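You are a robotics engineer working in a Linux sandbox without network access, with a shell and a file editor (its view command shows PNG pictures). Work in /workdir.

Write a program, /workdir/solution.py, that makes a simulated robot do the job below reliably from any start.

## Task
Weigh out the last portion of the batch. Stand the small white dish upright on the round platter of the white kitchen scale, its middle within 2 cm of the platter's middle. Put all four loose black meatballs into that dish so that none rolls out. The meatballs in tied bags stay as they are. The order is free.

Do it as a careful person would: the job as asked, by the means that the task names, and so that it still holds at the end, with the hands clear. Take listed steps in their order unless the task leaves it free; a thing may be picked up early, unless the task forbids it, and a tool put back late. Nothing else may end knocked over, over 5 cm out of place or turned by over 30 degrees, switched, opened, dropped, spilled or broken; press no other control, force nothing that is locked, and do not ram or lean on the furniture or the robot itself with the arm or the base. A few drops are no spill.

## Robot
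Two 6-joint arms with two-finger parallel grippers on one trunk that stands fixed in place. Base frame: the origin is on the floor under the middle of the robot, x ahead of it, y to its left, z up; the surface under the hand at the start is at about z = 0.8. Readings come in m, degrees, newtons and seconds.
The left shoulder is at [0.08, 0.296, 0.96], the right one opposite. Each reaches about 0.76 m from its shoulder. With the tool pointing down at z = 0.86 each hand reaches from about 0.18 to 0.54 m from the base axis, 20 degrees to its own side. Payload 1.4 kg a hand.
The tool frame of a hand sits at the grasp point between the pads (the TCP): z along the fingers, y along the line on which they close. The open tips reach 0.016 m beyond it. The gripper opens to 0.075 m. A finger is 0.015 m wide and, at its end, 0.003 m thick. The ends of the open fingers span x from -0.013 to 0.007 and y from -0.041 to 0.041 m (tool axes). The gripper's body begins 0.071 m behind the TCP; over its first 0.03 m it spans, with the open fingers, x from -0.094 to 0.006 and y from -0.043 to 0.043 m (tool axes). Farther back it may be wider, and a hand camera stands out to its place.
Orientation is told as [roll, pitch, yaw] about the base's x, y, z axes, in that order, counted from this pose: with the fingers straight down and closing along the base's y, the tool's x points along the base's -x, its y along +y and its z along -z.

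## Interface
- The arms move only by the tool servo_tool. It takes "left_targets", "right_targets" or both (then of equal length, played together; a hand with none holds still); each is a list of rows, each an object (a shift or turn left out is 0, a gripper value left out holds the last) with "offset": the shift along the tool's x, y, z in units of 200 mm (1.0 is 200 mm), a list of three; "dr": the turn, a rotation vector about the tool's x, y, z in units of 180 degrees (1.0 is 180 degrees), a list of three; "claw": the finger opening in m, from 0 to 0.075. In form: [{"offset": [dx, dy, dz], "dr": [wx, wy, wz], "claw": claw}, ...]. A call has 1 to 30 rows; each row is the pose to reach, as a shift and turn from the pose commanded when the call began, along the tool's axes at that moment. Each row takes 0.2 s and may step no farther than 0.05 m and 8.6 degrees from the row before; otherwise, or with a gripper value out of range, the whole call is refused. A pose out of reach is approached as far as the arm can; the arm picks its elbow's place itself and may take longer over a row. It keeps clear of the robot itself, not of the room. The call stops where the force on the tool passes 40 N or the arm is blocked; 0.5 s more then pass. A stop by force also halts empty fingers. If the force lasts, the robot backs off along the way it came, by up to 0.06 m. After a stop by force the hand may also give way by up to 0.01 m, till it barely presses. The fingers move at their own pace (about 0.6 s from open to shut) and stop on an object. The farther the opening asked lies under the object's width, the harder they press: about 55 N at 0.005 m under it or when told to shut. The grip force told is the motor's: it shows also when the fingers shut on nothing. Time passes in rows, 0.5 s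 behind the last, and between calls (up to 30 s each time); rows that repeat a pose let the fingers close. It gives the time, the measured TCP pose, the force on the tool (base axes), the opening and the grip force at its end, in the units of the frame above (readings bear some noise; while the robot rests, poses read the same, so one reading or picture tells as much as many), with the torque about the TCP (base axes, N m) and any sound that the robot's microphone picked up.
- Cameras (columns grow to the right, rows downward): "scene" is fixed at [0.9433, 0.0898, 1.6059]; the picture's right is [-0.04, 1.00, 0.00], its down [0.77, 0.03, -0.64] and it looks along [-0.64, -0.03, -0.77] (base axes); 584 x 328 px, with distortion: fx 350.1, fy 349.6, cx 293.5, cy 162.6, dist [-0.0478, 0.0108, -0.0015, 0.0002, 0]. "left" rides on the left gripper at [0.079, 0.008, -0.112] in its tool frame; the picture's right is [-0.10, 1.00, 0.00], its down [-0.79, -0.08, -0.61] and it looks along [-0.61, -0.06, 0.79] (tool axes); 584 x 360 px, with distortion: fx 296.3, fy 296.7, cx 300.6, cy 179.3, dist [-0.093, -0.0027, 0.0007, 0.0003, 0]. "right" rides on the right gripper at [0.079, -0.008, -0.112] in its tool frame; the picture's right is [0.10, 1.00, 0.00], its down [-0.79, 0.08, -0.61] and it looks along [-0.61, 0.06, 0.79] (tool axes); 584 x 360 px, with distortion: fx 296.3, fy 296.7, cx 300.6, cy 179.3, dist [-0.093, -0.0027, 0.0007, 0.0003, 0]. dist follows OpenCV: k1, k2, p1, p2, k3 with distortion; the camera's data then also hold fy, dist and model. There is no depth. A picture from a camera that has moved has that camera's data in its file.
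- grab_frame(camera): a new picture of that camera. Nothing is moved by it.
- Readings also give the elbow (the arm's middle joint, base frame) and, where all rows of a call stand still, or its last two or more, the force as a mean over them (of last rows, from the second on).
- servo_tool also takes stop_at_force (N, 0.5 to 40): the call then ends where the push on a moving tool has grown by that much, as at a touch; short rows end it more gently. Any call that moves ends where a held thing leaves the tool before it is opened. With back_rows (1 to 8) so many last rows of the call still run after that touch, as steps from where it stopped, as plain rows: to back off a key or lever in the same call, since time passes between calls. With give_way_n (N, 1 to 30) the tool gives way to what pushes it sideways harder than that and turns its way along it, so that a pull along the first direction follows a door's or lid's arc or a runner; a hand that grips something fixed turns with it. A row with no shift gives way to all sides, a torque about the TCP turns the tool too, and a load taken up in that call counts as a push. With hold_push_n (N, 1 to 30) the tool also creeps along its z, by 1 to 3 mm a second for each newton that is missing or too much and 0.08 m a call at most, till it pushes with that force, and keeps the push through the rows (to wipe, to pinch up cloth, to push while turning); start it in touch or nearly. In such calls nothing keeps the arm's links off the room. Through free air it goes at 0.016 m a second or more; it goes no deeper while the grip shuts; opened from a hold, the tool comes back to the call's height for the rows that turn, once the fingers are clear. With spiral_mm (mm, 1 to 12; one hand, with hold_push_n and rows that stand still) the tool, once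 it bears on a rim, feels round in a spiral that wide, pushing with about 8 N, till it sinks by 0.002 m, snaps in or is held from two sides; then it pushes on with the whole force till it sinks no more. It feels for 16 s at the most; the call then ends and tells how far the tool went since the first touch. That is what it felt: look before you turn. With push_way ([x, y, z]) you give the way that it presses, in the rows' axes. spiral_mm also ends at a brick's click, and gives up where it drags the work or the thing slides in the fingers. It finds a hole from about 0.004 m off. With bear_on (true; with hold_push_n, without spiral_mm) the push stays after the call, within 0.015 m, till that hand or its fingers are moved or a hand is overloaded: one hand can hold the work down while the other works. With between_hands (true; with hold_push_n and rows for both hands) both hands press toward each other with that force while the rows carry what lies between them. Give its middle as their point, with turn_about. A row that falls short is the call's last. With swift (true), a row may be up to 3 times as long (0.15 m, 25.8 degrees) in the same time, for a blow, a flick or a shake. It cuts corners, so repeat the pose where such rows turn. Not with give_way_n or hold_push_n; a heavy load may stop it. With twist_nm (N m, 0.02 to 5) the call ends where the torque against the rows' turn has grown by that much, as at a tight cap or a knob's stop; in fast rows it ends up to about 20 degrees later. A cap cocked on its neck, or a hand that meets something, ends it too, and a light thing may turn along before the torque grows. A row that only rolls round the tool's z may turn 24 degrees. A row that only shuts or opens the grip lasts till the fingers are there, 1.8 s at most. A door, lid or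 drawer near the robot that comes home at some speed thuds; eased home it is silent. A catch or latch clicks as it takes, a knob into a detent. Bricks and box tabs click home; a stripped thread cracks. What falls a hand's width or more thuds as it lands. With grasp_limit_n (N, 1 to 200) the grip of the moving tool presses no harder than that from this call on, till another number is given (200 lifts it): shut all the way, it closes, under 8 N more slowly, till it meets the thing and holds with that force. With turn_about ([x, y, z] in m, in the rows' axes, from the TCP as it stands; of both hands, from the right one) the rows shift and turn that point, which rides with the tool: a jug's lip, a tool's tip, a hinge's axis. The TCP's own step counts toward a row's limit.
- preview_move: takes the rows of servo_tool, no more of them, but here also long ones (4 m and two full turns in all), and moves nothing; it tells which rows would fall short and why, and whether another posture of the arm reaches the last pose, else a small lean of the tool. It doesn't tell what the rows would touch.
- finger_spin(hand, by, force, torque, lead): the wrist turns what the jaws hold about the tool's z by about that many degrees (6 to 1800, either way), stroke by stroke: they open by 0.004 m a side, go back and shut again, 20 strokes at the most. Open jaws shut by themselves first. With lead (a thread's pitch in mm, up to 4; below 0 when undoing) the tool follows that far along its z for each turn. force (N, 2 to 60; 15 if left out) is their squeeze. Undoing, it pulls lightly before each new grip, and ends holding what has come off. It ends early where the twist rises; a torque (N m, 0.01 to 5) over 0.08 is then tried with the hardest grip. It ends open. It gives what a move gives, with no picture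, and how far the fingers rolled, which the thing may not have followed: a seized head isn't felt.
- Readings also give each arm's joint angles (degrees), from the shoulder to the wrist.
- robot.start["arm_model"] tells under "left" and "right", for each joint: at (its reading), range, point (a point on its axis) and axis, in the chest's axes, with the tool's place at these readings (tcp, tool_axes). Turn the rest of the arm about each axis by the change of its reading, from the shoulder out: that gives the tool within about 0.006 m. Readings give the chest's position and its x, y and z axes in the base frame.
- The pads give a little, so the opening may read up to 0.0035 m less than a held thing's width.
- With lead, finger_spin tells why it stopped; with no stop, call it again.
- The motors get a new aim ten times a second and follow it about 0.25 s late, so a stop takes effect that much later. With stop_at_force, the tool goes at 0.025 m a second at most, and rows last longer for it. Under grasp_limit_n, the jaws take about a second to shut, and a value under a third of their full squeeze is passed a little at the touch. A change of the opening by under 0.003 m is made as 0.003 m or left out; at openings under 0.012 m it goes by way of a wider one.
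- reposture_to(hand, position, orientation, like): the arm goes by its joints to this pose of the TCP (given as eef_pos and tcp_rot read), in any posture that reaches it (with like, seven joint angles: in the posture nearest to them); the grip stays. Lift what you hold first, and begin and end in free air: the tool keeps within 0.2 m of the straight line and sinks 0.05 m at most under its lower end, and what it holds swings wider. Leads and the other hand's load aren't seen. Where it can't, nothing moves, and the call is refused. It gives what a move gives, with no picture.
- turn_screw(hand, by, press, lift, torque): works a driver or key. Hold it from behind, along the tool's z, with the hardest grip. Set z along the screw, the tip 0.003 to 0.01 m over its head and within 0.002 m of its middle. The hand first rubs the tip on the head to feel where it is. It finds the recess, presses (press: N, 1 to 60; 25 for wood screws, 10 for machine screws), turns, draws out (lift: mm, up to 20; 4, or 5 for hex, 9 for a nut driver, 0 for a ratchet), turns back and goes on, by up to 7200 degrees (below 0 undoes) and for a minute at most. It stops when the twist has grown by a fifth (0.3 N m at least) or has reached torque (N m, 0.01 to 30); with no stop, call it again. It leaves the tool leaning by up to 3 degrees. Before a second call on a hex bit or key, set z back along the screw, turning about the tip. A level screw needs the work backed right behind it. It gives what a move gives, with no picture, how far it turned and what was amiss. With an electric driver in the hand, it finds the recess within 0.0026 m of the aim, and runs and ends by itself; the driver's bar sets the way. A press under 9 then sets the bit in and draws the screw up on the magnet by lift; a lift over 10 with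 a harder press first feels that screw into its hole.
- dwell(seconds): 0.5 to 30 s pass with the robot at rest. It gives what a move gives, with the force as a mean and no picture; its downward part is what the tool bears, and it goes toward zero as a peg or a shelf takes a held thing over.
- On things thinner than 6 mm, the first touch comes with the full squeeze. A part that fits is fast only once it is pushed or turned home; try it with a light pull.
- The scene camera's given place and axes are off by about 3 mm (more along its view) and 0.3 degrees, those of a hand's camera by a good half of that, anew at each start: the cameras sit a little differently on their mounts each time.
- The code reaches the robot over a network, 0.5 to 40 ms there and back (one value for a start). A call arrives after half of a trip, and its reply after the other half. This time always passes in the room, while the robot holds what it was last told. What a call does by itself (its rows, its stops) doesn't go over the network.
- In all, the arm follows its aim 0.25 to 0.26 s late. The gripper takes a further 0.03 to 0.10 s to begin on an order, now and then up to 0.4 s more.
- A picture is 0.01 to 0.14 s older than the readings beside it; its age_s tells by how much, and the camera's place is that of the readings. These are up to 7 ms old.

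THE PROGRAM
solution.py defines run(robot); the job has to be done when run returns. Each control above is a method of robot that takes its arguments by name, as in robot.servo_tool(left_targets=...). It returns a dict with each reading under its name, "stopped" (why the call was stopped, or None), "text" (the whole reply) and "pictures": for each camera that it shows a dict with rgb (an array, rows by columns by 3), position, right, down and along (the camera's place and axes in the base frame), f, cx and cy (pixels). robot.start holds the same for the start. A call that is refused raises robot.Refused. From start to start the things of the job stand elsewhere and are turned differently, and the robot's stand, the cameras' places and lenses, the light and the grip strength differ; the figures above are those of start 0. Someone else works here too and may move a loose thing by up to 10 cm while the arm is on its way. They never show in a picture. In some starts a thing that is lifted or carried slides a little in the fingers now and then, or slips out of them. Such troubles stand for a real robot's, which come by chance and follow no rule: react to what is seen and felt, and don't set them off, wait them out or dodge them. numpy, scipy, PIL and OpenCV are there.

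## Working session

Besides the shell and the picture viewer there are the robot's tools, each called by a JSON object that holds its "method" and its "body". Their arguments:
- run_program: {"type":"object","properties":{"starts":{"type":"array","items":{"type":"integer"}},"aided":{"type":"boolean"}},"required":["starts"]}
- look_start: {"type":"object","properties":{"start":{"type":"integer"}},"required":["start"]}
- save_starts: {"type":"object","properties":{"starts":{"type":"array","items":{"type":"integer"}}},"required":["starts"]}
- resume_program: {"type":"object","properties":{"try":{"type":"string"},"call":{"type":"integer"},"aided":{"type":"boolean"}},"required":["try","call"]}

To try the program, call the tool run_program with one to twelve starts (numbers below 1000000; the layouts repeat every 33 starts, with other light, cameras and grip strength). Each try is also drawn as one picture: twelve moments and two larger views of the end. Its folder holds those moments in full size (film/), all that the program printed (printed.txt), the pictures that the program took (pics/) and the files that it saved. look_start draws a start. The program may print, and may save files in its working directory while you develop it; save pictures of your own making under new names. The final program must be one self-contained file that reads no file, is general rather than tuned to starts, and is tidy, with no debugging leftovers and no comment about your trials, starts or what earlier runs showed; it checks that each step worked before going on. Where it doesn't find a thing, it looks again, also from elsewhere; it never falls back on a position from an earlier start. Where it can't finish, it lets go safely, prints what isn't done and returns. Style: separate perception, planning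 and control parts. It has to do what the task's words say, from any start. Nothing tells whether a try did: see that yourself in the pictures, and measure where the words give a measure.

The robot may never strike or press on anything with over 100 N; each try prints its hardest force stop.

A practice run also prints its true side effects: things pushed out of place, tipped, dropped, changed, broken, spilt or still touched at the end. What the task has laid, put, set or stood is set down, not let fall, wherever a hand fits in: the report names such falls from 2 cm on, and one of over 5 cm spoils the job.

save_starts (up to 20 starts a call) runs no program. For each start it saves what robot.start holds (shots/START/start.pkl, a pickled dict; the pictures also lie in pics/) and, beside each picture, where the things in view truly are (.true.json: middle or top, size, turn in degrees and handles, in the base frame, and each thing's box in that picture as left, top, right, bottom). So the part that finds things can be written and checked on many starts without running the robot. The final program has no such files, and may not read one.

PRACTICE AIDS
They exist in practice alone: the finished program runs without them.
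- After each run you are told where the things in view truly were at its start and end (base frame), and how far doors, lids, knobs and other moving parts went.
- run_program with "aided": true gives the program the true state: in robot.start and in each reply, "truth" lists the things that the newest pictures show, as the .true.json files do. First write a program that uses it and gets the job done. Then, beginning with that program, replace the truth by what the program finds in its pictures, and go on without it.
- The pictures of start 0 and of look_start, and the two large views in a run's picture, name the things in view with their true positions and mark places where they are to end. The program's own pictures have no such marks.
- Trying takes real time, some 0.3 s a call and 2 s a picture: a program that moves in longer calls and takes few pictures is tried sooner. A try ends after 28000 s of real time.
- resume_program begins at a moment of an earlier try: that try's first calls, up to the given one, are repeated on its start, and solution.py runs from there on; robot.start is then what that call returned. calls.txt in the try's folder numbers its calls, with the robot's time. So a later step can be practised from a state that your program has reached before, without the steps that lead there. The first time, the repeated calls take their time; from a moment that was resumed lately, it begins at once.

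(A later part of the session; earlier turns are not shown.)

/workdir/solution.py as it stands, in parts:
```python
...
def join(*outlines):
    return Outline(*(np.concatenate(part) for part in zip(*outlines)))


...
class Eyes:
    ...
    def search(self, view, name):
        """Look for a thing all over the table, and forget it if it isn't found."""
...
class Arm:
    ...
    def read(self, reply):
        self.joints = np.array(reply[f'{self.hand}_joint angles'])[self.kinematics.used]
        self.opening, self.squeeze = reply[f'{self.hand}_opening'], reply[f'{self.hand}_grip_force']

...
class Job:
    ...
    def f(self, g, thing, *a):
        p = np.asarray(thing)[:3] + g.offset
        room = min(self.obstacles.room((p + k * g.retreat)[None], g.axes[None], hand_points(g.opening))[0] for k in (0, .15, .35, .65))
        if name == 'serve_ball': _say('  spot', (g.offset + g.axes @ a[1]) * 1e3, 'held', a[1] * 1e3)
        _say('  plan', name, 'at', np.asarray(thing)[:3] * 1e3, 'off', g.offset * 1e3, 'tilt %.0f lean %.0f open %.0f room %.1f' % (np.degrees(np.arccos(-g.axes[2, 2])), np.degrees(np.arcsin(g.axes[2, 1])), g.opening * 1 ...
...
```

```bash
cd /workdir/dev; cat > t_sq.py <<'P'
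import glob,re,sys,numpy as np
for d in sorted(glob.glob(f'/workdir/runs/{sys.argv[1]}*')):
    L=open(d+'/dbg.txt').read().split('\n'); out=[]
    for i,l in enumerate(L):
        if 'PINCHED True' in l:
            o=l.split('True')[1].split()[0]; pre=[];j=i-1
            while 'settled' in L[j]: pre.append(float(L[j].split()[-1])); j-=1
            pre.append(float(L[j].split()[-1])); v=[]
            for m in L[i+1:]:
                if ' claw ' in m: break
                x=re.search(r'(?:sq|grip) ([\d.]+)',m)
                if x: v.append(float(x.group(1)))
            out.append('%.1f: %.2f>%.2f(sd%.2f)'%(float(o)*1e3,np.mean(pre),np.mean(v),np.std(v)))
    print(d.split('/')[-1],' | '.join(out))
P
python3 t_sq.py 057; for r in 010_start7 010_start25 010_start0 010_start3 045_start16 045_start15 045_start19 045_start20 045_start21 045_start22; do echo $r $(grep "claw 0.000\|settled" ../runs/$r/dbg.txt | awk '{print $(NF-2)"/"$NF}' | tail -n 8); done; grep -h "BALL_FORCE" ../runs/010_start7/solution.py | head -2
```

```text
057_start23 22.6: 2.17>2.26(sd0.38) | 27.0: 1.17>1.04(sd0.33) | 24.2: 0.97>0.76(sd0.39) | 23.2: 1.07>1.40(sd0.36)
057_start26 25.2: 1.13>1.03(sd0.28) | 24.5: 1.13>1.01(sd0.24) | 27.1: 1.27>0.80(sd0.34) | 23.5: 1.50>1.30(sd0.30)
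057_start27 24.4: 1.87>1.75(sd0.34) | 24.4: 1.27>1.42(sd0.29) | 28.1: 1.17>0.77(sd0.29) | 23.3: 1.17>1.20(sd0.24)
057_start28 24.1: 1.33>1.46(sd0.26) | 25.8: 2.20>2.08(sd0.31) | 24.1: 1.00>0.77(sd0.23) | 23.8: 1.03>0.81(sd0.31)
057_start29 26.8: 1.27>1.28(sd0.13) | 23.2: 1.30>1.34(sd0.16) | 24.1: 1.33>1.16(sd0.31) | 23.4: 1.27>0.96(sd0.27)
057_start30 23.8: 1.93>1.40(sd0.36) | 27.7: 1.07>1.16(sd0.16) | 23.9: 0.97>1.13(sd0.29) | 23.4: 1.30>1.37(sd0.29)
057_start31 23.0: 1.90>1.54(sd0.28) | 22.7: 1.23>1.88(sd0.33) | 28.1: 1.00>0.81(sd0.29) | 22.7: 1.67>1.38(sd0.31)
057_start32 23.4: 1.70>1.18(sd0.22) | 25.5: 2.30>2.18(sd0.16) | 21.6: 2.77>3.04(sd0.34) | 24.2: 1.10>0.82(sd0.36)
010_start7 0.0034/28.4 0.0221/5.6 0.0236/6.3 0.0229/3.1 0.0206/6.7
010_start25 0.0035/32.5 0.0044/33.0 0.0222/6.4 0.0202/7.4 0.0224/2.9 0.0209/7.1
010_start0 0.0034/28.3 0.0196/7.7 0.0193/5.6 0.0236/5.7 0.0193/7.3
010_start3 0.0045/32.0 0.0203/4.3 0.0218/4.1 0.0242/6.5 0.0216/3.3
045_start16 0.0000/41.3 0.0000/40.6 0.0000/15.8 0.0000/16.0 0.0000/0.2 0.0000/0.0 0.0000/36.5 0.0000/36.3
045_start15 0.0234/1.8 0.0234/1.2 0.0244/0.9 0.0244/0.7 0.0287/0.8 0.0287/0.9 0.0218/10.9 0.0195/4.0
045_start19 0.0273/10.1 0.0257/3.0 0.0223/2.1 0.0226/2.0 0.0217/3.7 0.0217/3.4 0.0242/1.1 0.0242/0.1
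045_start20 0.0239/0.5 0.0239/1.0 0.0232/2.2 0.0232/2.2 0.0263/3.0 0.0262/2.8 0.0231/1.1 0.0231/1.1
045_start21 0.0234/1.2 0.0234/2.0 0.0234/6.4 0.0225/3.0 0.0273/2.2 0.0270/1.3 0.0231/1.8 0.0231/1.4
045_start22 0.0242/0.7 0.0242/0.6 0.0238/0.7 0.0238/0.4 0.0277/0.7 0.0277/1.0 0.0222/7.1 0.0215/3.8
    DISH_FORCE, BALL_FORCE = 30, 5
        self.arm.set_fingers(0, self.BALL_FORCE)
```

```bash
cd /workdir; grep "== survey" runs/057_start32/dbg.txt | tr -s ' ' | tr '\n' ';'; cat runs/010_start7/printed.txt runs/010_start25/printed.txt; grep "plan take_ball\|plan serve\|spot" runs/057_start32/dbg.txt | cut -c1-140 | awk '/spot/{print prev} {if($0~/serve|spot/)print; else prev=$0}'; printf 'def run(robot):\n    robot.dwell(seconds=1.0)\n' > solution.py
```

```text
 2.8 == survey call 1; 33.9 == survey call 24; 85.2 == survey call 64; 134.1 == survey call 95; 149.3 == survey call 107; 197.5 == survey call 144; 244.2 == survey call 183;Done: the dish stands on the platter with all the meatballs.
Setback: stopped in row 6 (left hand): the held thing left the tool; the commanded pose is now the measured one.
Done: the dish stands on the platter with all the meatballs.
  44.2   plan take_ball at [585.7 228.5 814.4] off [-4.   3.1  7.7] tilt 21 lean 0 open 44 room 6.8 q [  7.  65.  42.  60.  80. -31.]
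  71.9   spot [ 15.9 -12.   27.1] held [-3.   0.   8.4]
  71.9   plan serve_ball at [466.3 -82.  838. ] off [10.4 -7.2 32.1] tilt 36 lean 0 open 32 room 4.7 q [42. 54. 56. 39. 90. -2.]
  96.9   plan take_ball at [573.6 115.1 814.5] off [-1.4  7.1  5.7] tilt 39 lean 0 open 44 room 5.1 q [ 12.  65.  43.  58.  55. -63.]
 118.2   spot [ -7.7 -18.4  33.1] held [-2.  -0.   7.8]
 118.2   plan serve_ball at [464.2 -83.4 838.2] off [ -7.4 -13.7  39.7] tilt 27 lean 24 open 34 room 5.7 q [ 45.  51.  59.  50.  80. -89.]
 157.2   plan take_ball at [537.1 229.2 814.5] off [-3.4 -0.1  8.6] tilt 9 lean 0 open 44 room 5.8 q [ 8. 62. 46. 68. 92.  8.]
 181.8   spot [ 7.7 18.6 29.8] held [-1.9 -0.   7.6]
 181.8   plan serve_ball at [466.8 -81.2 838.6] off [ 7.4 23.7 35.9] tilt 27 lean 12 open 31 room 4.3 q [ 39.  57.  46.  60.  75. -64.]
 206.0   plan take_ball at [544.9 170.3 814.5] off [-4.1  1.1  8.2] tilt 15 lean 0 open 44 room 7.5 q [15. 61. 49. 60. 89. -2.]
 227.1   spot [-18.5   7.8  29.9] held [-0.6  0.  10. ]
 227.1   plan serve_ball at [466.3 -81.2 839. ] off [-22.6   9.9  38.8] tilt 24 lean 0 open 33 room 4.3 q [44. 58. 42. 62. 97. 14.]
```

{"method": "resume_program", "body": {"try": "057_start32", "call": 99, "aided": true}}

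```text
start 32: the program ran to its end; ended at 141 s after 1 calls; force stops 0; side effects: none; picture: runs/058_start32/film.png
truly, at the start (base frame, m): dip dish middle [0.344, 0.16, 0.815], turned 142.0 degrees; scale platter middle [0.465, -0.08, 0.834], turned -90.0 degrees; black meatball middle [0.546, 0.17, 0.814], turned -14.0 degrees; black meatball middle [0.575, 0.115, 0.814], turned -173.0 degrees; black meatball middle [0.539, 0.229, 0.814], turned 145.0 degrees; black meatball middle [0.588, 0.226, 0.815], turned -56.0 degrees; light key middle [0.349, -0.136, 0.828], slid to -0.0 (shut 0.0, open 0.001); tare key middle [0.349, -0.114, 0.828], slid to -0.0 (shut 0.0, open 0.001); power key middle [0.349, -0.092, 0.828], slid to -0.0 (shut 0.0, open 0.001); kitchen scale middle [0.43, -0.08, 0.816], turned -90.0 degrees; tied meatball bag middle [0.662, -0.267, 0.839], turned -90.0 degrees; zip bag of flour middle [0.543, -0.53, 0.828], turned -76.0 degrees; zip bag of flour middle [0.551, -0.536, 0.82], turned -83.0 degrees; zip bag of flour middle [0.559, -0.542, 0.812], turned -93.0 degrees; pack of plastic bags middle [0.669, -0.413, 0.811], turned -92.0 degrees; zip bag of flour middle [0.567, -0.546, 0.804], turned -86.0 degrees
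truly, at the end (base frame, m): dip dish middle [0.469, -0.083, 0.853], turned 54.0 degrees; scale platter middle [0.465, -0.08, 0.834], turned -90.0 degrees; black meatball middle [0.546, 0.17, 0.814], turned -14.0 degrees; black meatball middle [0.461, -0.103, 0.858], turned 130.0 degrees; black meatball middle [0.538, 0.229, 0.814], turned 145.0 degrees; black meatball middle [0.484, -0.091, 0.859], turned -61.0 degrees; power key middle [0.349, -0.092, 0.828], slid to -0.0 (shut 0.0, open 0.001); light key middle [0.349, -0.136, 0.828], slid to -0.0 (shut 0.0, open 0.001); kitchen scale middle [0.43, -0.08, 0.816], turned -90.0 degrees; tare key middle [0.349, -0.114, 0.828], slid to -0.0 (shut 0.0, open 0.001); zip bag of flour middle [0.543, -0.53, 0.828], turned -76.0 degrees; zip bag of flour middle [0.551, -0.536, 0.82], turned -83.0 degrees; steel tray middle [0.659, 0.18, 0.824], turned -93.0 degrees; zip bag of flour middle [0.559, -0.542, 0.812], turned -93.0 degrees; pack of plastic bags middle [0.669, -0.413, 0.811], turned -92.0 degrees
truly, parts that move: light key slides from 0 (shut) to 1 (open) mm: -0 at the start, -0 to -0 on the way, -0 at the end; tare key slides from 0 (shut) to 1 (open) mm: -0 at the start, -0 to -0 on the way, -0 at the end; power key slides from 0 (shut) to 1 (open) mm: -0 at the start, -0 to -0 on the way, -0 at the end
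```

{"method": "resume_program", "body": {"try": "057_start32", "call": 146, "aided": true}}

```text
start 32: the program ran to its end; ended at 203 s after 1 calls; force stops 0; side effects: none; picture: runs/059_start32/film.png
truly, at the start (base frame, m): dip dish middle [0.344, 0.16, 0.815], turned 142.0 degrees; scale platter middle [0.465, -0.08, 0.834], turned -90.0 degrees; black meatball middle [0.546, 0.17, 0.814], turned -14.0 degrees; black meatball middle [0.575, 0.115, 0.814], turned -173.0 degrees; black meatball middle [0.539, 0.229, 0.814], turned 145.0 degrees; black meatball middle [0.588, 0.226, 0.815], turned -56.0 degrees; light key middle [0.349, -0.136, 0.828], slid to -0.0 (shut 0.0, open 0.001); tare key middle [0.349, -0.114, 0.828], slid to -0.0 (shut 0.0, open 0.001); power key middle [0.349, -0.092, 0.828], slid to -0.0 (shut 0.0, open 0.001); kitchen scale middle [0.43, -0.08, 0.816], turned -90.0 degrees; tied meatball bag middle [0.662, -0.267, 0.839], turned -90.0 degrees; zip bag of flour middle [0.543, -0.53, 0.828], turned -76.0 degrees; zip bag of flour middle [0.551, -0.536, 0.82], turned -83.0 degrees; zip bag of flour middle [0.559, -0.542, 0.812], turned -93.0 degrees; pack of plastic bags middle [0.669, -0.413, 0.811], turned -92.0 degrees; zip bag of flour middle [0.567, -0.546, 0.804], turned -86.0 degrees
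truly, at the end (base frame, m): dip dish middle [0.469, -0.083, 0.853], turned 54.0 degrees; scale platter middle [0.465, -0.08, 0.834], turned -90.0 degrees; black meatball middle [0.477, -0.067, 0.86], turned 41.0 degrees; black meatball middle [0.461, -0.103, 0.858], turned 130.0 degrees; black meatball middle [0.484, -0.091, 0.859], turned -61.0 degrees; black meatball middle [0.546, 0.17, 0.814], turned -14.0 degrees; light key middle [0.349, -0.136, 0.828], slid to -0.0 (shut 0.0, open 0.001); power key middle [0.349, -0.092, 0.828], slid to -0.0 (shut 0.0, open 0.001); kitchen scale middle [0.43, -0.08, 0.816], turned -90.0 degrees; tare key middle [0.349, -0.114, 0.828], slid to -0.0 (shut 0.0, open 0.001); zip bag of flour middle [0.543, -0.53, 0.828], turned -76.0 degrees; zip bag of flour middle [0.551, -0.536, 0.82], turned -83.0 degrees; steel tray middle [0.659, 0.18, 0.824], turned -93.0 degrees; zip bag of flour middle [0.559, -0.542, 0.812], turned -93.0 degrees; pack of plastic bags middle [0.669, -0.413, 0.811], turned -92.0 degrees
truly, parts that move: light key slides from 0 (shut) to 1 (open) mm: -0 at the start, -0 to -0 on the way, -0 at the end; tare key slides from 0 (shut) to 1 (open) mm: -0 at the start, -0 to -0 on the way, -0 at the end; power key slides from 0 (shut) to 1 (open) mm: -0 at the start, -0 to -0 on the way, -0 at the end
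```

{"method": "resume_program", "body": {"try": "057_start32", "call": 173, "aided": true}}

```text
start 32: the program ran to its end; ended at 234 s after 1 calls; force stops 0; side effects: meatball was pushed out of place; meatball is still touched; picture: runs/060_start32/film.png
truly, at the start (base frame, m): dip dish middle [0.344, 0.16, 0.815], turned 142.0 degrees; scale platter middle [0.465, -0.08, 0.834], turned -90.0 degrees; black meatball middle [0.546, 0.17, 0.814], turned -14.0 degrees; black meatball middle [0.575, 0.115, 0.814], turned -173.0 degrees; black meatball middle [0.539, 0.229, 0.814], turned 145.0 degrees; black meatball middle [0.588, 0.226, 0.815], turned -56.0 degrees; light key middle [0.349, -0.136, 0.828], slid to -0.0 (shut 0.0, open 0.001); tare key middle [0.349, -0.114, 0.828], slid to -0.0 (shut 0.0, open 0.001); power key middle [0.349, -0.092, 0.828], slid to -0.0 (shut 0.0, open 0.001); kitchen scale middle [0.43, -0.08, 0.816], turned -90.0 degrees; tied meatball bag middle [0.662, -0.267, 0.839], turned -90.0 degrees; zip bag of flour middle [0.543, -0.53, 0.828], turned -76.0 degrees; zip bag of flour middle [0.551, -0.536, 0.82], turned -83.0 degrees; zip bag of flour middle [0.559, -0.542, 0.812], turned -93.0 degrees; pack of plastic bags middle [0.669, -0.413, 0.811], turned -92.0 degrees; zip bag of flour middle [0.567, -0.546, 0.804], turned -86.0 degrees
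truly, at the end (base frame, m): dip dish middle [0.469, -0.083, 0.853], turned 54.0 degrees; scale platter middle [0.465, -0.08, 0.834], turned -90.0 degrees; black meatball middle [0.477, -0.067, 0.86], turned 41.0 degrees; black meatball middle [0.461, -0.103, 0.858], turned 130.0 degrees; black meatball middle [0.484, -0.091, 0.859], turned -61.0 degrees; black meatball middle [0.438, -0.067, 0.926], turned -24.0 degrees; kitchen scale middle [0.43, -0.08, 0.816], turned -90.0 degrees; power key middle [0.349, -0.092, 0.828], slid to -0.0 (shut 0.0, open 0.001); tare key middle [0.349, -0.114, 0.828], slid to -0.0 (shut 0.0, open 0.001); light key middle [0.349, -0.136, 0.828], slid to -0.0 (shut 0.0, open 0.001); open plastic bag middle [0.703, -0.13, 0.833]; tied meatball bag middle [0.662, -0.267, 0.839], turned -90.0 degrees; zip bag of flour middle [0.543, -0.53, 0.828], turned -76.0 degrees; steel tray middle [0.659, 0.18, 0.824], turned -93.0 degrees; zip bag of flour middle [0.551, -0.536, 0.82], turned -83.0 degrees; zip bag of flour middle [0.559, -0.542, 0.812], turned -93.0 degrees
truly, parts that move: light key slides from 0 (shut) to 1 (open) mm: -0 at the start, -0 to -0 on the way, -0 at the end; tare key slides from 0 (shut) to 1 (open) mm: -0 at the start, -0 to -0 on the way, -0 at the end; power key slides from 0 (shut) to 1 (open) mm: -0 at the start, -0 to -0 on the way, -0 at the end
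```

```bash
cd /workdir; grep "== serve_ball" runs/057_start32/dbg.txt | tr -s ' ' | tr '\n' ';'
```

```text
 71.9 == serve_ball call 56; 118.2 == serve_ball call 87; 181.8 == serve_ball call 136; 227.1 == serve_ball call 171;
```

{"method": "resume_program", "body": {"try": "057_start32", "call": 136, "aided": true}}

```text
start 32: the program ran to its end; ended at 183 s after 1 calls; force stops 0; side effects: meatball is still touched; picture: runs/061_start32/film.png
truly, at the start (base frame, m): dip dish middle [0.344, 0.16, 0.815], turned 142.0 degrees; scale platter middle [0.465, -0.08, 0.834], turned -90.0 degrees; black meatball middle [0.546, 0.17, 0.814], turned -14.0 degrees; black meatball middle [0.575, 0.115, 0.814], turned -173.0 degrees; black meatball middle [0.539, 0.229, 0.814], turned 145.0 degrees; black meatball middle [0.588, 0.226, 0.815], turned -56.0 degrees; light key middle [0.349, -0.136, 0.828], slid to -0.0 (shut 0.0, open 0.001); tare key middle [0.349, -0.114, 0.828], slid to -0.0 (shut 0.0, open 0.001); power key middle [0.349, -0.092, 0.828], slid to -0.0 (shut 0.0, open 0.001); kitchen scale middle [0.43, -0.08, 0.816], turned -90.0 degrees; tied meatball bag middle [0.662, -0.267, 0.839], turned -90.0 degrees; zip bag of flour middle [0.543, -0.53, 0.828], turned -76.0 degrees; zip bag of flour middle [0.551, -0.536, 0.82], turned -83.0 degrees; zip bag of flour middle [0.559, -0.542, 0.812], turned -93.0 degrees; pack of plastic bags middle [0.669, -0.413, 0.811], turned -92.0 degrees; zip bag of flour middle [0.567, -0.546, 0.804], turned -86.0 degrees
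truly, at the end (base frame, m): dip dish middle [0.469, -0.083, 0.853], turned 54.0 degrees; scale platter middle [0.465, -0.08, 0.834], turned -90.0 degrees; black meatball middle [0.546, 0.17, 0.814], turned -14.0 degrees; black meatball middle [0.461, -0.103, 0.858], turned 130.0 degrees; black meatball middle [0.537, 0.23, 0.871], turned 147.0 degrees; black meatball middle [0.484, -0.091, 0.859], turned -61.0 degrees; steel tray middle [0.659, 0.18, 0.824], turned -93.0 degrees; light key middle [0.349, -0.136, 0.828], slid to -0.0 (shut 0.0, open 0.001); kitchen scale middle [0.43, -0.08, 0.816], turned -90.0 degrees; tare key middle [0.349, -0.114, 0.828], slid to -0.0 (shut 0.0, open 0.001); zip bag of flour middle [0.543, -0.53, 0.828], turned -76.0 degrees; zip bag of flour middle [0.551, -0.536, 0.82], turned -83.0 degrees; vermicelli pack middle [0.894, 0.198, 0.828], turned -87.0 degrees; power key middle [0.349, -0.092, 0.828], slid to -0.0 (shut 0.0, open 0.001); vermicelli pack middle [0.89, 0.295, 0.83], turned -91.0 degrees; zip bag of flour middle [0.559, -0.542, 0.812], turned -93.0 degrees
truly, parts that move: light key slides from 0 (shut) to 1 (open) mm: -0 at the start, -0 to -0 on the way, -0 at the end; tare key slides from 0 (shut) to 1 (open) mm: -0 at the start, -0 to -0 on the way, -0 at the end; power key slides from 0 (shut) to 1 (open) mm: -0 at the start, -0 to -0 on the way, -0 at the end
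```

```bash
cd /workdir/dev && cat build.sh && wc -l src/*.py && cat src/a_base.py src/b_perception.py
```

```text
#!/bin/bash
cd /workdir/dev
python3 - "$@" <<'P'
import sys,glob
parts=[open(f).read().strip('\n') for f in sorted(glob.glob('src/*.py'))]
s='\n\n\n'.join(parts)+'\n'
if 'final' not in sys.argv: s+=open('debug_tail.py').read()
for extra in sys.argv[1:]:
    if extra.endswith('.py'): s+=open(extra).read()
compile(s,'solution.py','exec'); open('../solution.py','w').write(s); print(len(s.split('\n')),'lines')
P
  209 src/a_base.py
  339 src/b_perception.py
  184 src/c_eyes.py
  210 src/d_planning.py
  113 src/e_control.py
  304 src/f_job.py
 1359 total
"""Stand the small dish on the scale's platter and set the four loose meatballs into it.

The left arm does the job and the right arm stays out of its way. The parts are:
  models      the shapes of the things and of the hand, and the arm's kinematics
  perception  finds the things in pictures and learns how far the arm's readings are off
  planning    picks reachable grips and paths that keep clear of the things
  control     moves an arm through the play of its joints
  job         looks, does the next step, checks it, and repeats
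Lengths are in metres, joint angles in degrees, and places in the base frame.
"""
import copy
import itertools
from collections import namedtuple

import cv2
import numpy as np
from scipy import fft
from scipy.spatial.transform import Rotation

# ======================================================================== models

TABLE = 0.8
UP = np.array([0.0, 0.0, 1.0])
DOWN_POSE = np.diag([-1.0, 1.0, -1.0])
WORK_AREA = ((0.18, 0.98), (-0.45, 0.44))
SIDE_LIMIT, SIDE_HEIGHT = 0.4, 0.94
PARKING = np.array([0.27, -0.4, 1.0])
NO_POINTS = np.zeros((0, 3))
SHOULDER = np.eye(6)[1]

BALL_COUNT = 4
BALL_RADIUS = 0.013
DISH_RADIUS, DISH_HEIGHT = 0.042, 0.03
DISH_WALL, DISH_FLOOR = 0.0025, 0.008
DISH_SECTION = np.array([(0, 0.0068), (0.0285, 0.0068), (0.0358, 0.0145), (0.0392, 0.022), (0.0408, 0.029)])
PLATTER_RADIUS, PLATTER_HEIGHT = 0.0697, 0.0378
SCALE_BOX, SCALE_OFFSET, SCALE_HEIGHT = (0.114, 0.08, 0.02), -0.035, 0.032
TRAY_BOX, TRAY_OPENING, TRAY_HEIGHT = (0.1628, 0.1113, 0.0415), (0.1502, 0.0977, 0.029), 0.048
TRAY_SECTION = np.array([(0, 0.046), (0.002, 0.0485), (0.014, 0.0485), (0.024, 0.005), (0.028, 0.0)])
TRAY_FLOOR = 0.0015

# A finger in the tool frame: z, x of its far edge, thickness. Its near face is flat.
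FINGER = np.array([(0.016, -0.005, 0.0025), (0.0, -0.017, 0.0045), (-0.012, -0.026, 0.0065),
                   (-0.03, -0.039, 0.014), (-0.05, -0.062, 0.022), (-0.064, -0.094, 0.023)])
FINGER_FACE = 0.0065
FULLY_OPEN = 0.075

# Where a ball's centre and the dish's rim lie in the tool frame when they are held. The dish is
# pinched by the thin top of its wall alone, since the wall thickens to a wedge farther down.
BALL_GRIP, RIM_GRIP = np.array([-0.002, 0.0, 0.009]), np.array([-0.002, 0.0, 0.006])
RIM_POINT, RIM_SLOPE = np.array([DISH_RADIUS - DISH_WALL / 2, 0.0, DISH_HEIGHT]), 10.0


def unit(v):
    return v / np.maximum(np.linalg.norm(v, axis=-1, keepdims=True), 1e-12)


def turn(rotvec):
    """Rotation matrices of rotation vectors in degrees."""
    rotvec = np.asarray(rotvec, float)
    matrices = Rotation.from_rotvec(np.radians(rotvec).reshape(-1, 3)).as_matrix()
    return matrices.reshape(rotvec.shape[:-1] + (3, 3))


def turn_about(axis, degrees):
    return turn(np.asarray(degrees, float)[..., None] * np.eye(3)[axis])


def rotvec_of(matrix):
    """Rotation vectors in radians."""
    return Rotation.from_matrix(matrix.reshape(-1, 3, 3)).as_rotvec().reshape(matrix.shape[:-1])


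def tool_axes(heading, pitch, lean=0.0):
    """The tool's axes with the fingers swung forward by pitch and sideways by lean."""
    return turn_about(2, heading) @ turn_about(0, lean) @ turn_about(1, -np.asarray(pitch)) @ DOWN_POSE


def axes_of(pose):
    """A thing's pose is x, y, z of its foot, its tilt about x and y, and its yaw."""
    return turn([pose[3], pose[4], 0.0]) @ turn_about(2, pose[5])


def to_base(pose, points):
    return points @ axes_of(pose).T + pose[:3]


def to_local(pose, points):
    return (points - pose[:3]) @ axes_of(pose)


def standing(x, y, z=TABLE, yaw=0.0):
    return np.array([x, y, z, 0.0, 0.0, yaw])


def box_distance(xy, box):
    """Signed distance from a rounded rectangle given as half length, half width, corner radius."""
    d = np.abs(xy[..., :2]) - (np.array(box[:2]) - box[2])
    return np.linalg.norm(np.maximum(d, 0), axis=-1) + np.minimum(d.max(-1), 0) - box[2]


def section_distance(a, b, section):
    """Distance of the points (a, b) from a polyline."""
    best = np.full(np.shape(a), np.inf)
    for start, step in zip(section[:-1], np.diff(section, axis=0)):
        da, db = a - start[0], b - start[1]
        t = np.clip((da * step[0] + db * step[1]) / (step @ step), 0, 1)
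        best = np.minimum(best, np.hypot(da - t * step[0], db - t * step[1]))
    return best


def finger_points(opening, levels):
    """Points on both fingers in the tool frame, as [finger, level, point, xyz]."""
    far = np.interp(-levels, -FINGER[:, 0], FINGER[:, 1])
    thick = np.interp(-levels, -FINGER[:, 0], FINGER[:, 2])
    across = np.array([0, 0.5, 1, 0, 0.5, 1])
    outer = np.array([0, 0, 0, 1, 1, 0.8])
    x = FINGER_FACE + (far - FINGER_FACE)[:, None] * across
    y = opening / 2 + thick[:, None] * outer
    finger = np.stack([x, y, np.broadcast_to(levels[:, None], x.shape)], -1)
    return np.stack([finger, finger * [1, -1, 1]])


def hand_points(opening):
    """Points on the fingers, the gripper's body and the camera with its stalk, in the tool frame."""
    body = [(x, y, z) for x in (-0.094, -0.044, 0.0065) for y in np.linspace(-0.055, 0.055, 7)
            for z in (-0.07, -0.09)]
    stalk = [(x, 0.005, -0.125) for x in np.linspace(-0.01, 0.07, 7)]
    camera = [(0.086 + x, 0.009 + y, -0.121 + z) for x in (-0.015, 0, 0.015) for y in (-0.015, 0.015)
              for z in (-0.015, 0, 0.015)]
    fingers = finger_points(opening, np.linspace(0.016, -0.064, 15)).reshape(-1, 3)
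    return np.vstack([fingers, body, stalk, camera])


def arm_parts(kinematics, joints, opening):
    """The links, the gripper and the fingers of an arm, each as points of a convex body."""
    tcp, tool, _, knuckles = kinematics.chain(joints)
    corners = np.vstack([np.eye(3), -np.eye(3)])
    links = [np.vstack([a + 0.06 * corners, b + 0.06 * corners]) for a, b in zip(knuckles[:-1], knuckles[1:])]
    return links + [hand_points(opening) @ tool.T + tcp]


class Kinematics:
    """An arm as its readings tell it. Every method takes one set of joint angles or a batch."""

    ELBOW_LEAST = 27.0
    HOME = np.array([0.0, 27.0, 93.0, 60.0, 90.0, 0.0])

    def __init__(self, start, hand):
        model = start['arm_model'][hand]
        chest, origin = np.array(start['chest axes'], float).T, np.array(start['chest position'])
        self.used = [i for i, axis in enumerate(model['axis']) if any(axis)]
        self.at = np.array(model['at'])[self.used]
        self.points = np.array(model['point'])[self.used] @ chest.T + origin
        self.axes = unit(np.array(model['axis'])[self.used] @ chest.T)
        self.tcp = chest @ np.array(model['tcp']) + origin
        self.tool = Rotation.from_matrix(chest @ np.array(model['tool_axes']).T).as_matrix()
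        self.low, self.high = (np.array(model['range'], float)[self.used] + [4.0, -4.0]).T
        self.low[2] = self.ELBOW_LEAST

    def chain(self, q):
        """The TCP, the tool's axes, and each joint's axis and point."""
        turns = turn((q - self.at)[..., None] * self.axes)
        rot, shift, axes, points = np.eye(3), np.zeros(q.shape[:-1] + (3,)), [], []
        for i, point in enumerate(self.points):
            points.append(rot @ point + shift)
            rot = rot @ turns[..., i, :, :]
            shift = points[-1] - rot @ point
            axes.append(rot @ self.axes[i])
        return rot @ self.tcp + shift, rot @ self.tool, np.stack(axes, -2), np.stack(points, -2)

    def forward(self, q):
        return self.chain(q)[:2]

    def inverse(self, position, axes, seed=None):
        """Joint angles for tool poses, and whether each pose is within reach."""
        q = np.broadcast_to(self.HOME if seed is None else seed, np.shape(position)[:-1] + (6,)).copy()
        for _ in range(40):
            tcp, tool, joint_axes, joint_points = self.chain(q)
            error = np.concatenate([position - tcp, 0.2 * rotvec_of(axes @ np.swapaxes(tool, -1, -2))], -1)
            reached = np.linalg.norm(error, axis=-1) < 2e-4
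            if reached.all():
                break
            rows = np.concatenate([np.cross(joint_axes, tcp[..., None, :] - joint_points), 0.2 * joint_axes], -1)
            normal = rows @ np.swapaxes(rows, -1, -2) + 1e-5 * np.eye(6)
            step = np.degrees(np.linalg.solve(normal, rows @ error[..., None])[..., 0])
            step /= np.maximum(1, np.abs(step).max(-1, keepdims=True) / 20)
            q = np.clip(q + step, self.low, self.high)
        return q, reached

    def at_ease(self, q):
        """Whether joint angles leave some travel for corrections."""
        margin = np.array([3.0, 3.0, 9.0, 3.0, 3.0, 6.0])
        return np.all((q > self.low + margin) & (q < self.high - margin), -1)

    def corrected(self, offsets, shift, twist):
        """The arm with offsets on its joints' readings, a shift of the whole and a twist of the tool."""
        arm = copy.copy(self)
        arm.at = self.at - offsets
        shift = shift + self.forward(self.HOME)[0] - arm.forward(self.HOME)[0]
        arm.points, arm.tcp, arm.tool = self.points + shift, self.tcp + shift, self.tool @ turn(twist)
        return arm

    def heading(self, position):
        """The direction from the shoulder to a place."""
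        d = np.asarray(position) - self.points[0]
        return np.degrees(np.arctan2(d[..., 1], d[..., 0]))


# ==================================================================== perception

# Edge points of a thing in its own frame. Seen from the camera along a tangent, the right side is
# the darker one where the sign is 1, the lighter one where it is -1, and either where it is 0.
Outline = namedtuple('Outline', 'points tangents signs')


def join(*outlines):
    return Outline(*(np.concatenate(part) for part in zip(*outlines)))


def ring(count):
    angles = (np.arange(count) + 0.5) * 2 * np.pi / count
    return np.stack([np.cos(angles), np.sin(angles), np.zeros(count)], -1)


def circle_outline(radius, z, sign, count):
    return Outline(radius * ring(count) + z * UP, np.cross(UP, ring(count)), np.full(count, sign))


def line_outline(start, end, sign, count):
    tangent = unit(np.subtract(end, start))
    return Outline(np.linspace(start, end, count), np.tile(tangent, (count, 1)), np.full(count, sign))


def box_outline(box, z, sign, spacing):
    a, b, radius = box[0] - box[2], box[1] - box[2], box[2]
    corners = circle_outline(radius, z, sign, 4 * round(np.pi * radius / 2 / spacing))
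    corners.points[:, :2] += np.sign(corners.points[:, :2]) * [a, b]
    sides = [line_outline((s * a, s * box[1], z), (-s * a, s * box[1], z), sign, round(2 * a / spacing))
             for s in (-1, 1)]
    ends = [line_outline((s * box[0], -s * b, z), (s * box[0], s * b, z), sign, round(2 * b / spacing))
            for s in (-1, 1)]
    return join(corners, *sides, *ends)


def key_strip_outline(z=0.0286):
    return join(line_outline((-0.129, -0.07, z), (-0.129, 0.066, z), 1, 36),
                line_outline((-0.1025, -0.07, z), (-0.1025, 0.066, z), -1, 36),
                line_outline((-0.124, 0.003, z), (-0.107, 0.003, z), 1, 8),
                line_outline((-0.124, 0.064, z), (-0.107, 0.064, z), -1, 6),
                line_outline((-0.124, -0.0735, z), (-0.107, -0.0735, z), -1, 8))


def fingertip_outline():
    """The edges of the open fingers as the hand's camera sees them, in the tool frame."""
    corners = np.array([(0.0065, 0.044, -0.012), (0.0065, 0.04, 0.0145), (0.004, 0.0378, 0.0155),
                        (-0.0065, 0.0375, 0.014), (-0.026, 0.0375, -0.012)])
    return join(*(line_outline(a * (1, side, 1), b * (1, side, 1), -side, count)
                  for side in (1, -1) for a, b, count in zip(corners[:-1], corners[1:], (12, 3, 8, 8))))


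OUTLINES = {
    'tray': join(box_outline(TRAY_BOX, 0.046, 1, 0.011), box_outline(TRAY_BOX, 0.046, 0, 0.016),
                 box_outline(TRAY_OPENING, TRAY_HEIGHT, -1, 0.011)),
    'scale': join(circle_outline(PLATTER_RADIUS, PLATTER_HEIGHT, 1, 50), key_strip_outline()),
    'dish': circle_outline(DISH_RADIUS - DISH_WALL / 2, DISH_HEIGHT, 0, 60),
    'ball': circle_outline(BALL_RADIUS, 0.0, -1, 32),
    'fingers': fingertip_outline(),
}
ROUGHNESS = {'tray': 0.0005, 'scale': 0.0005, 'dish': 0.001, 'ball': 0.0012, 'fingers': 0.0002}
RIMS = {'tray': (TRAY_OPENING, 0.013, TRAY_HEIGHT), 'dish': ((DISH_RADIUS - DISH_WALL,) * 3, DISH_WALL, DISH_HEIGHT)}


class View:
    """One picture with its camera. A hand's picture has the arm's joint readings and is placed in the tool frame."""

    def __init__(self, picture, joints=None):
        self.joints = joints
        self.position = np.array(picture['position'], float)
        self.axes = Rotation.from_matrix(np.array([picture[k] for k in ('right', 'down', 'along')]).T).as_matrix()
        self.focal = np.array([picture['f'], picture.get('fy', picture['f'])])
        self.centre = np.array([picture['cx'], picture['cy']])
        self.dist = np.array(picture.get('dist', np.zeros(5)), float)
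        self.light = np.log(picture['rgb'].astype(np.float32).mean(2) + 15)
        self.free = np.zeros(self.light.shape, np.uint8)
        self.free[2:-2, 2:-2] = 1

    def placed(self, position, axes):
        view = copy.copy(self)
        view.position, view.axes = position, axes
        return view

    def project(self, points):
        local = (points - self.position) @ self.axes
        depth = np.maximum(local[..., 2], 1e-4)
        x, y = local[..., 0] / depth, local[..., 1] / depth
        r2 = np.minimum(x * x + y * y, 2.5)
        k1, k2, p1, p2, k3 = self.dist
        gain = 1 + r2 * (k1 + r2 * (k2 + r2 * k3))
        return np.stack([x * gain + 2 * p1 * x * y + p2 * (r2 + 2 * x * x),
                         y * gain + p1 * (r2 + 2 * y * y) + 2 * p2 * x * y], -1) * self.focal + self.centre

    def scale(self, points):
        """Pixels per metre at these points."""
        return self.focal[0] / np.linalg.norm(points - self.position, axis=-1)

    def facing(self, points):
        """Axes at these points whose z points at the camera."""
        z = unit(self.position - points)
        x = unit(np.cross(z, self.axes[:, 1]))
        return np.stack([x, np.cross(z, x), z], -1)

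    def sees(self, points):
        """Whether points fall within the picture and clear of the robot."""
        return sample(self.free, self.project(points), cv2.INTER_NEAREST) > 0

    def cover(self, points, margin):
        """Leave out the part of the picture that a convex body takes up."""
        points = points[(points - self.position) @ self.axes[:, 2] > 0.01]
        if len(points):
            hull = cv2.convexHull(np.clip(self.project(points), -4000, 4000).round().astype(np.int32))
            cv2.fillConvexPoly(self.free, hull, 0)
            cv2.polylines(self.free, [hull], True, 0, 2 * margin)

    def gradient(self, blur):
        smooth = cv2.GaussianBlur(self.light, (0, 0), blur)
        return np.dstack([cv2.Sobel(smooth, -1, 1, 0), cv2.Sobel(smooth, -1, 0, 1)]) * (blur / 8)

    def flat_slopes(self, grid, faint):
        """Slopes of brightness over a level grid, as complex numbers whose size saturates above faint."""
        flat = cv2.GaussianBlur(sample(self.light, self.project(grid)), (0, 0), 0.8)
        slope = (cv2.Sobel(flat, -1, 0, 1) + 1j * cv2.Sobel(flat, -1, 1, 0)) / 8 * self.sees(grid)
        return (slope / (np.abs(slope) + faint)).astype(np.complex64)


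def sample(image, pixels, interpolation=cv2.INTER_LINEAR):
    flat = np.clip(pixels, -9999, 9999).astype(np.float32).reshape(-1, 2)
    padded = np.resize(flat, (len(flat) // 1024 + 1, 1024, 2))
    values = cv2.remap(image, padded, None, interpolation)
    return values.reshape(-1, *image.shape[2:])[:len(flat)].reshape(pixels.shape[:-1] + image.shape[2:])


GRID_STEP = 0.002


def ground_grid(z, area=WORK_AREA):
    x, y = np.meshgrid(np.arange(*area[0], GRID_STEP), np.arange(*area[1], GRID_STEP), indexing='ij')
    return np.stack([x, y, np.full_like(x, z)], -1)


def best_place(grid, scores, foot, yaw=0.0):
    x, y, _ = grid[np.unravel_index(scores.argmax(), scores.shape)]
    return scores.max(), standing(x, y, foot, yaw)


def search_outline(view, name, yaws):
    """The score and the pose of the best fit of an outline anywhere on the table."""
    points, tangents, signs = OUTLINES[name]
    grid = ground_grid(TABLE)
    size = [cv2.getOptimalDFTSize(n + int(np.linalg.norm(points, axis=1).max() / GRID_STEP)) for n in grid.shape[:2]]
    layers = []
    for z, signed in set(zip(points[:, 2], signs != 0)):
        slopes = view.flat_slopes(grid + z * UP, 0.04)
        field = slopes if signed else slopes ** 2 / (np.abs(slopes) + 1e-6)
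        layers.append(((points[:, 2] == z) & ((signs != 0) == signed), fft.fft2(field, size)))
    found = []
    for yaw in yaws:
        rot = turn_about(2, yaw).T
        cells = np.round(points @ rot / GRID_STEP).astype(int)[:, :2]
        lefts = tangents @ rot @ [1j, -1, 0]
        weights = np.where(signs == 0, lefts ** 2, signs * lefts) / len(signs)
        total = 0
        for members, spectrum in layers:
            kernel = np.zeros(size, np.complex64)
            np.add.at(kernel, tuple(cells[members].T), weights[members])
            total = total + spectrum * np.conj(fft.fft2(kernel))
        found.append(best_place(grid, fft.ifft2(total).real[:grid.shape[0], :grid.shape[1]], TABLE, yaw))
    return max(found, key=lambda pair: pair[0])


def search_dish(view, foot, allowed):
    """The score and the pose of the ring of the dish's size whose weaker half is clearest."""
    grid = ground_grid(foot + DISH_HEIGHT)
    slopes = view.flat_slopes(grid, 0.004)
    votes = []
    for x, y, _ in ring(24):
        across = slopes * np.complex64(x - 1j * y)
        radial = np.abs(across.real) - np.abs(across.imag)
        radii = (DISH_RADIUS + np.array([-0.004, -0.002, 0, 0.002])) / GRID_STEP
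        votes.append(np.max([np.roll(radial, (-round(r * x), -round(r * y)), (0, 1)) for r in radii], 0))
    return best_place(grid, np.sort(votes, 0)[:12].mean(0) * allowed(grid), foot)


def edge_strength(slope, signs):
    return np.where(signs == 0, np.abs(slope), -slope * signs)


def nearest_edges(gradient, pixels, normals, signs, reach):
    """How far along its normal the strongest edge within reach lies from each pixel, and how clear it is."""
    offsets = reach[:, None] * np.linspace(-1, 1, 33)
    slopes = sample(gradient, pixels[:, None] + offsets[..., None] * normals[:, None], cv2.INTER_CUBIC)
    strength = edge_strength((slopes * normals[:, None]).sum(-1), signs[:, None])
    best = strength.argmax(1)
    clear = np.tanh(np.maximum(strength.max(1) - 0.005, 0) / 0.02) * (best % 32 > 0)
    return offsets[np.arange(len(best)), best], clear


def align_edges(view, pixels, normals, signs, motions):
    """The mix of the possible motions of these pixels that lays them best on edges, by random search."""
    random = np.random.default_rng(0)
    _, sizes, ways = np.linalg.svd(np.einsum('nik,ni->nk', motions, normals), full_matrices=False)
    ways = ways[sizes > np.sqrt(len(pixels)) * 0.6]
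    motions = (motions @ ways.T).reshape(len(pixels) * 2, len(ways))
    mean, spread = np.zeros(len(ways)), np.eye(len(ways))
    for _ in range(14 if len(ways) else 0):
        mixes = random.multivariate_normal(mean, spread, 1200)
        moves = (mixes @ motions.T).reshape(len(mixes), -1, 2)
        blur = np.clip(0.4 * (moves * normals).sum(-1).std(0).mean(), 1.0, 6.0)
        slopes = sample(view.gradient(blur) * view.free[..., None], pixels + moves)
        strength = np.tanh(edge_strength((slopes * normals).sum(-1), signs) / 0.1) * np.where(signs == 0, 0.7, 1)
        best = mixes[np.argsort((mixes ** 2).sum(1) * 0.7 - strength.sum(1))[:60]]
        mean, spread = best.mean(0), np.atleast_2d(np.cov(best.T)) * 1.3
    return mean @ ways


def spread_of(shift, turned):
    return np.concatenate([np.broadcast_to(shift, 3), np.broadcast_to(turned, 3)])


class Estimate:
    """A Kalman filter over the errors of the arm and the cameras, and over the poses of the things."""

    ERRORS = {'joints': np.array([0.7, 1.0, 0.8, 3.5, 1.8, 1.8]), 'arm': spread_of(0.004, 0.4),
              'mount': spread_of((0.0015, 0.0015, 0.002), 0.2), 'scene': spread_of((0.003, 0.003, 0.006), 0.3)}
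    DRIFT = {'arm': spread_of(0.0016, 0.4), 'scene': spread_of(0.0002, 0.0),
             'dish': spread_of((0.0015, 0.0015, 0.0), 0.0)}
    FRESH = {'tray': spread_of((0.008, 0.008, 0.0005), (0.1, 0.1, 2.5)),
             'scale': spread_of((0.008, 0.008, 0.0005), (0.1, 0.1, 2.5)),
             'dish': spread_of((0.005, 0.005, 0.0007), (0.5, 0.5, 0.0)),
             'ball': spread_of((0.003, 0.003, 0.001), 0.0)}
    IN_HAND = spread_of(0.005, (8.0, 8.0, 0.0))
    ROWS = {name: i for i, name in enumerate([*ERRORS, *FRESH])}

    def __init__(self, kinematics):
        self.kinematics = kinematics
        self.state = np.zeros((len(self.ROWS), 6))
        self.cov = np.diag(np.concatenate([*self.ERRORS.values(), *self.FRESH.values()]) ** 2)
        self.known = set()

    def __getitem__(self, name):
        return self.state[self.ROWS[name]].copy()

    def place(self, name, pose, spread=None):
        """Start anew with a thing at about this pose."""
        block = slice(6 * self.ROWS[name], 6 * self.ROWS[name] + 6)
        self.state[self.ROWS[name]] = pose
        self.cov[block, :] = self.cov[:, block] = 0
        self.cov[block, block] = np.diag((self.FRESH[name] if spread is None else spread) ** 2)
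        self.known.add(name)

    def loosen(self, name, spread):
        block = slice(6 * self.ROWS[name], 6 * self.ROWS[name] + 6)
        self.cov[block, block] += np.diag(spread ** 2)

    def moved(self, step):
        other = copy.copy(self)
        other.state = self.state + step.reshape(-1, 6)
        return other

    def arm(self):
        """The kinematics that tell where the tool truly is."""
        return self.kinematics.corrected(self['joints'], self['arm'][:3], self['arm'][3:])

    def camera(self, view):
        """The view with its camera where it truly is."""
        error = self['scene' if view.joints is None else 'mount']
        position, axes = view.position + view.axes @ error[:3], view.axes @ turn(error[3:])
        if view.joints is not None:
            tcp, tool = self.arm().forward(view.joints)
            position, axes = tcp + tool @ position, tool @ axes
        return view.placed(position, axes)

    def in_sight(self, camera, points):
        """Whether the camera sees these points past the robot and past the rims of the tray and the dish."""
        visible = camera.sees(points)
        for name in self.known & set(RIMS):
            opening, width, height = RIMS[name]
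            local, eye = to_local(self[name], points), to_local(self[name], camera.position)
            at_rim = local + (eye - local) * ((height - local[..., 2:]) / (eye[2] - local[..., 2:]))
            gap = box_distance(at_rim, opening)
            visible &= (local[..., 2] > height - 0.004) | np.where(box_distance(local, opening) < 0, gap < 0, gap > width)
        return visible

    def edges(self, view, names):
        """The camera, and the points and tangents of these things' outlines in the base frame."""
        camera, points, tangents = self.camera(view), [], []
        for name in names:
            if name == 'fingers':
                origin, axes = self.arm().forward(view.joints)
            else:
                origin = self[name][:3]
                axes = camera.facing(origin) if name == 'ball' else axes_of(self[name])
            points.append(OUTLINES[name].points @ axes.T + origin)
            tangents.append(OUTLINES[name].tangents @ axes.T)
        return camera, np.vstack(points), np.vstack(tangents)

    def linearised(self, view, names, root):
        """The outlines' pixels, their normals, how root's columns move them, their visibility and their scale."""
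        camera, points, tangents = self.edges(view, names)
        pixels = camera.project(points)
        normals = unit(camera.project(points + 1e-4 * tangents) - pixels)[:, ::-1] * [-1, 1]
        shifted = [self.moved(0.01 * column).edges(view, names) for column in root.T]
        motions = np.stack([(other.project(moved) - pixels) / 0.01 for other, moved, _ in shifted], -1)
        return pixels, normals, motions, self.in_sight(camera, points), camera.scale(points)

    def fitted(self, view, names):
        """The estimate after this picture, and for each thing in sight the share of its outline that fits."""
        owners = np.concatenate([np.full(len(OUTLINES[name].signs), i) for i, name in enumerate(names)])
        signs = np.concatenate([OUTLINES[name].signs for name in names])
        roughness = np.array([ROUGHNESS[name] for name in names])[owners]
        sizes = np.sqrt(np.diag(self.cov)) + 1e-12
        values, vectors = np.linalg.eigh(self.cov / np.outer(sizes, sizes))
        root = sizes[:, None] * vectors[:, values > 1e-9] * np.sqrt(values[values > 1e-9])
        count = root.shape[1]
        pixels, normals, motions, visible, _ = self.linearised(view, names, root)
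        if not visible.any():
            return self, {}
        mix = np.zeros(count + len(names))
        mix[:count] = align_edges(view, pixels[visible], normals[visible], signs[visible], motions[visible])
        pixels, normals, motions, visible, scale = self.moved(root @ mix[:count]).linearised(view, names, root)
        noise = np.hypot(0.5, roughness * scale)
        swelling = np.eye(len(names))[owners] * noise[:, None] * 0.7
        rows = np.hstack([np.einsum('nik,ni->nk', motions, normals), swelling])
        gradient, origin = view.gradient(0.9), mix.copy()
        for slack in (3.0, 2.0, 1.0, 1.0):
            shift = rows @ (mix - origin)
            offsets, clear = nearest_edges(gradient, pixels + shift[:, None] * normals, normals, signs, slack + 2 * noise)
            target = offsets + rows @ mix
            for _ in range(3):
                misfit = (target - rows @ mix) / noise
                weights = 0.3 * visible * clear / (1 + misfit ** 2) / noise ** 2
                information = np.eye(len(mix)) + rows.T @ (rows * weights[:, None])
                mix = np.linalg.solve(information, rows.T @ (weights * target))
        result = self.moved(root @ mix[:count])
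        result.cov = root @ np.linalg.inv(information)[:count, :count] @ root.T
        fits = clear * (np.abs(misfit) < 1.5)
        return result, {name: fits[visible & (owners == i)].mean() for i, name in enumerate(names)
                        if visible[owners == i].mean() > 0.3}
```

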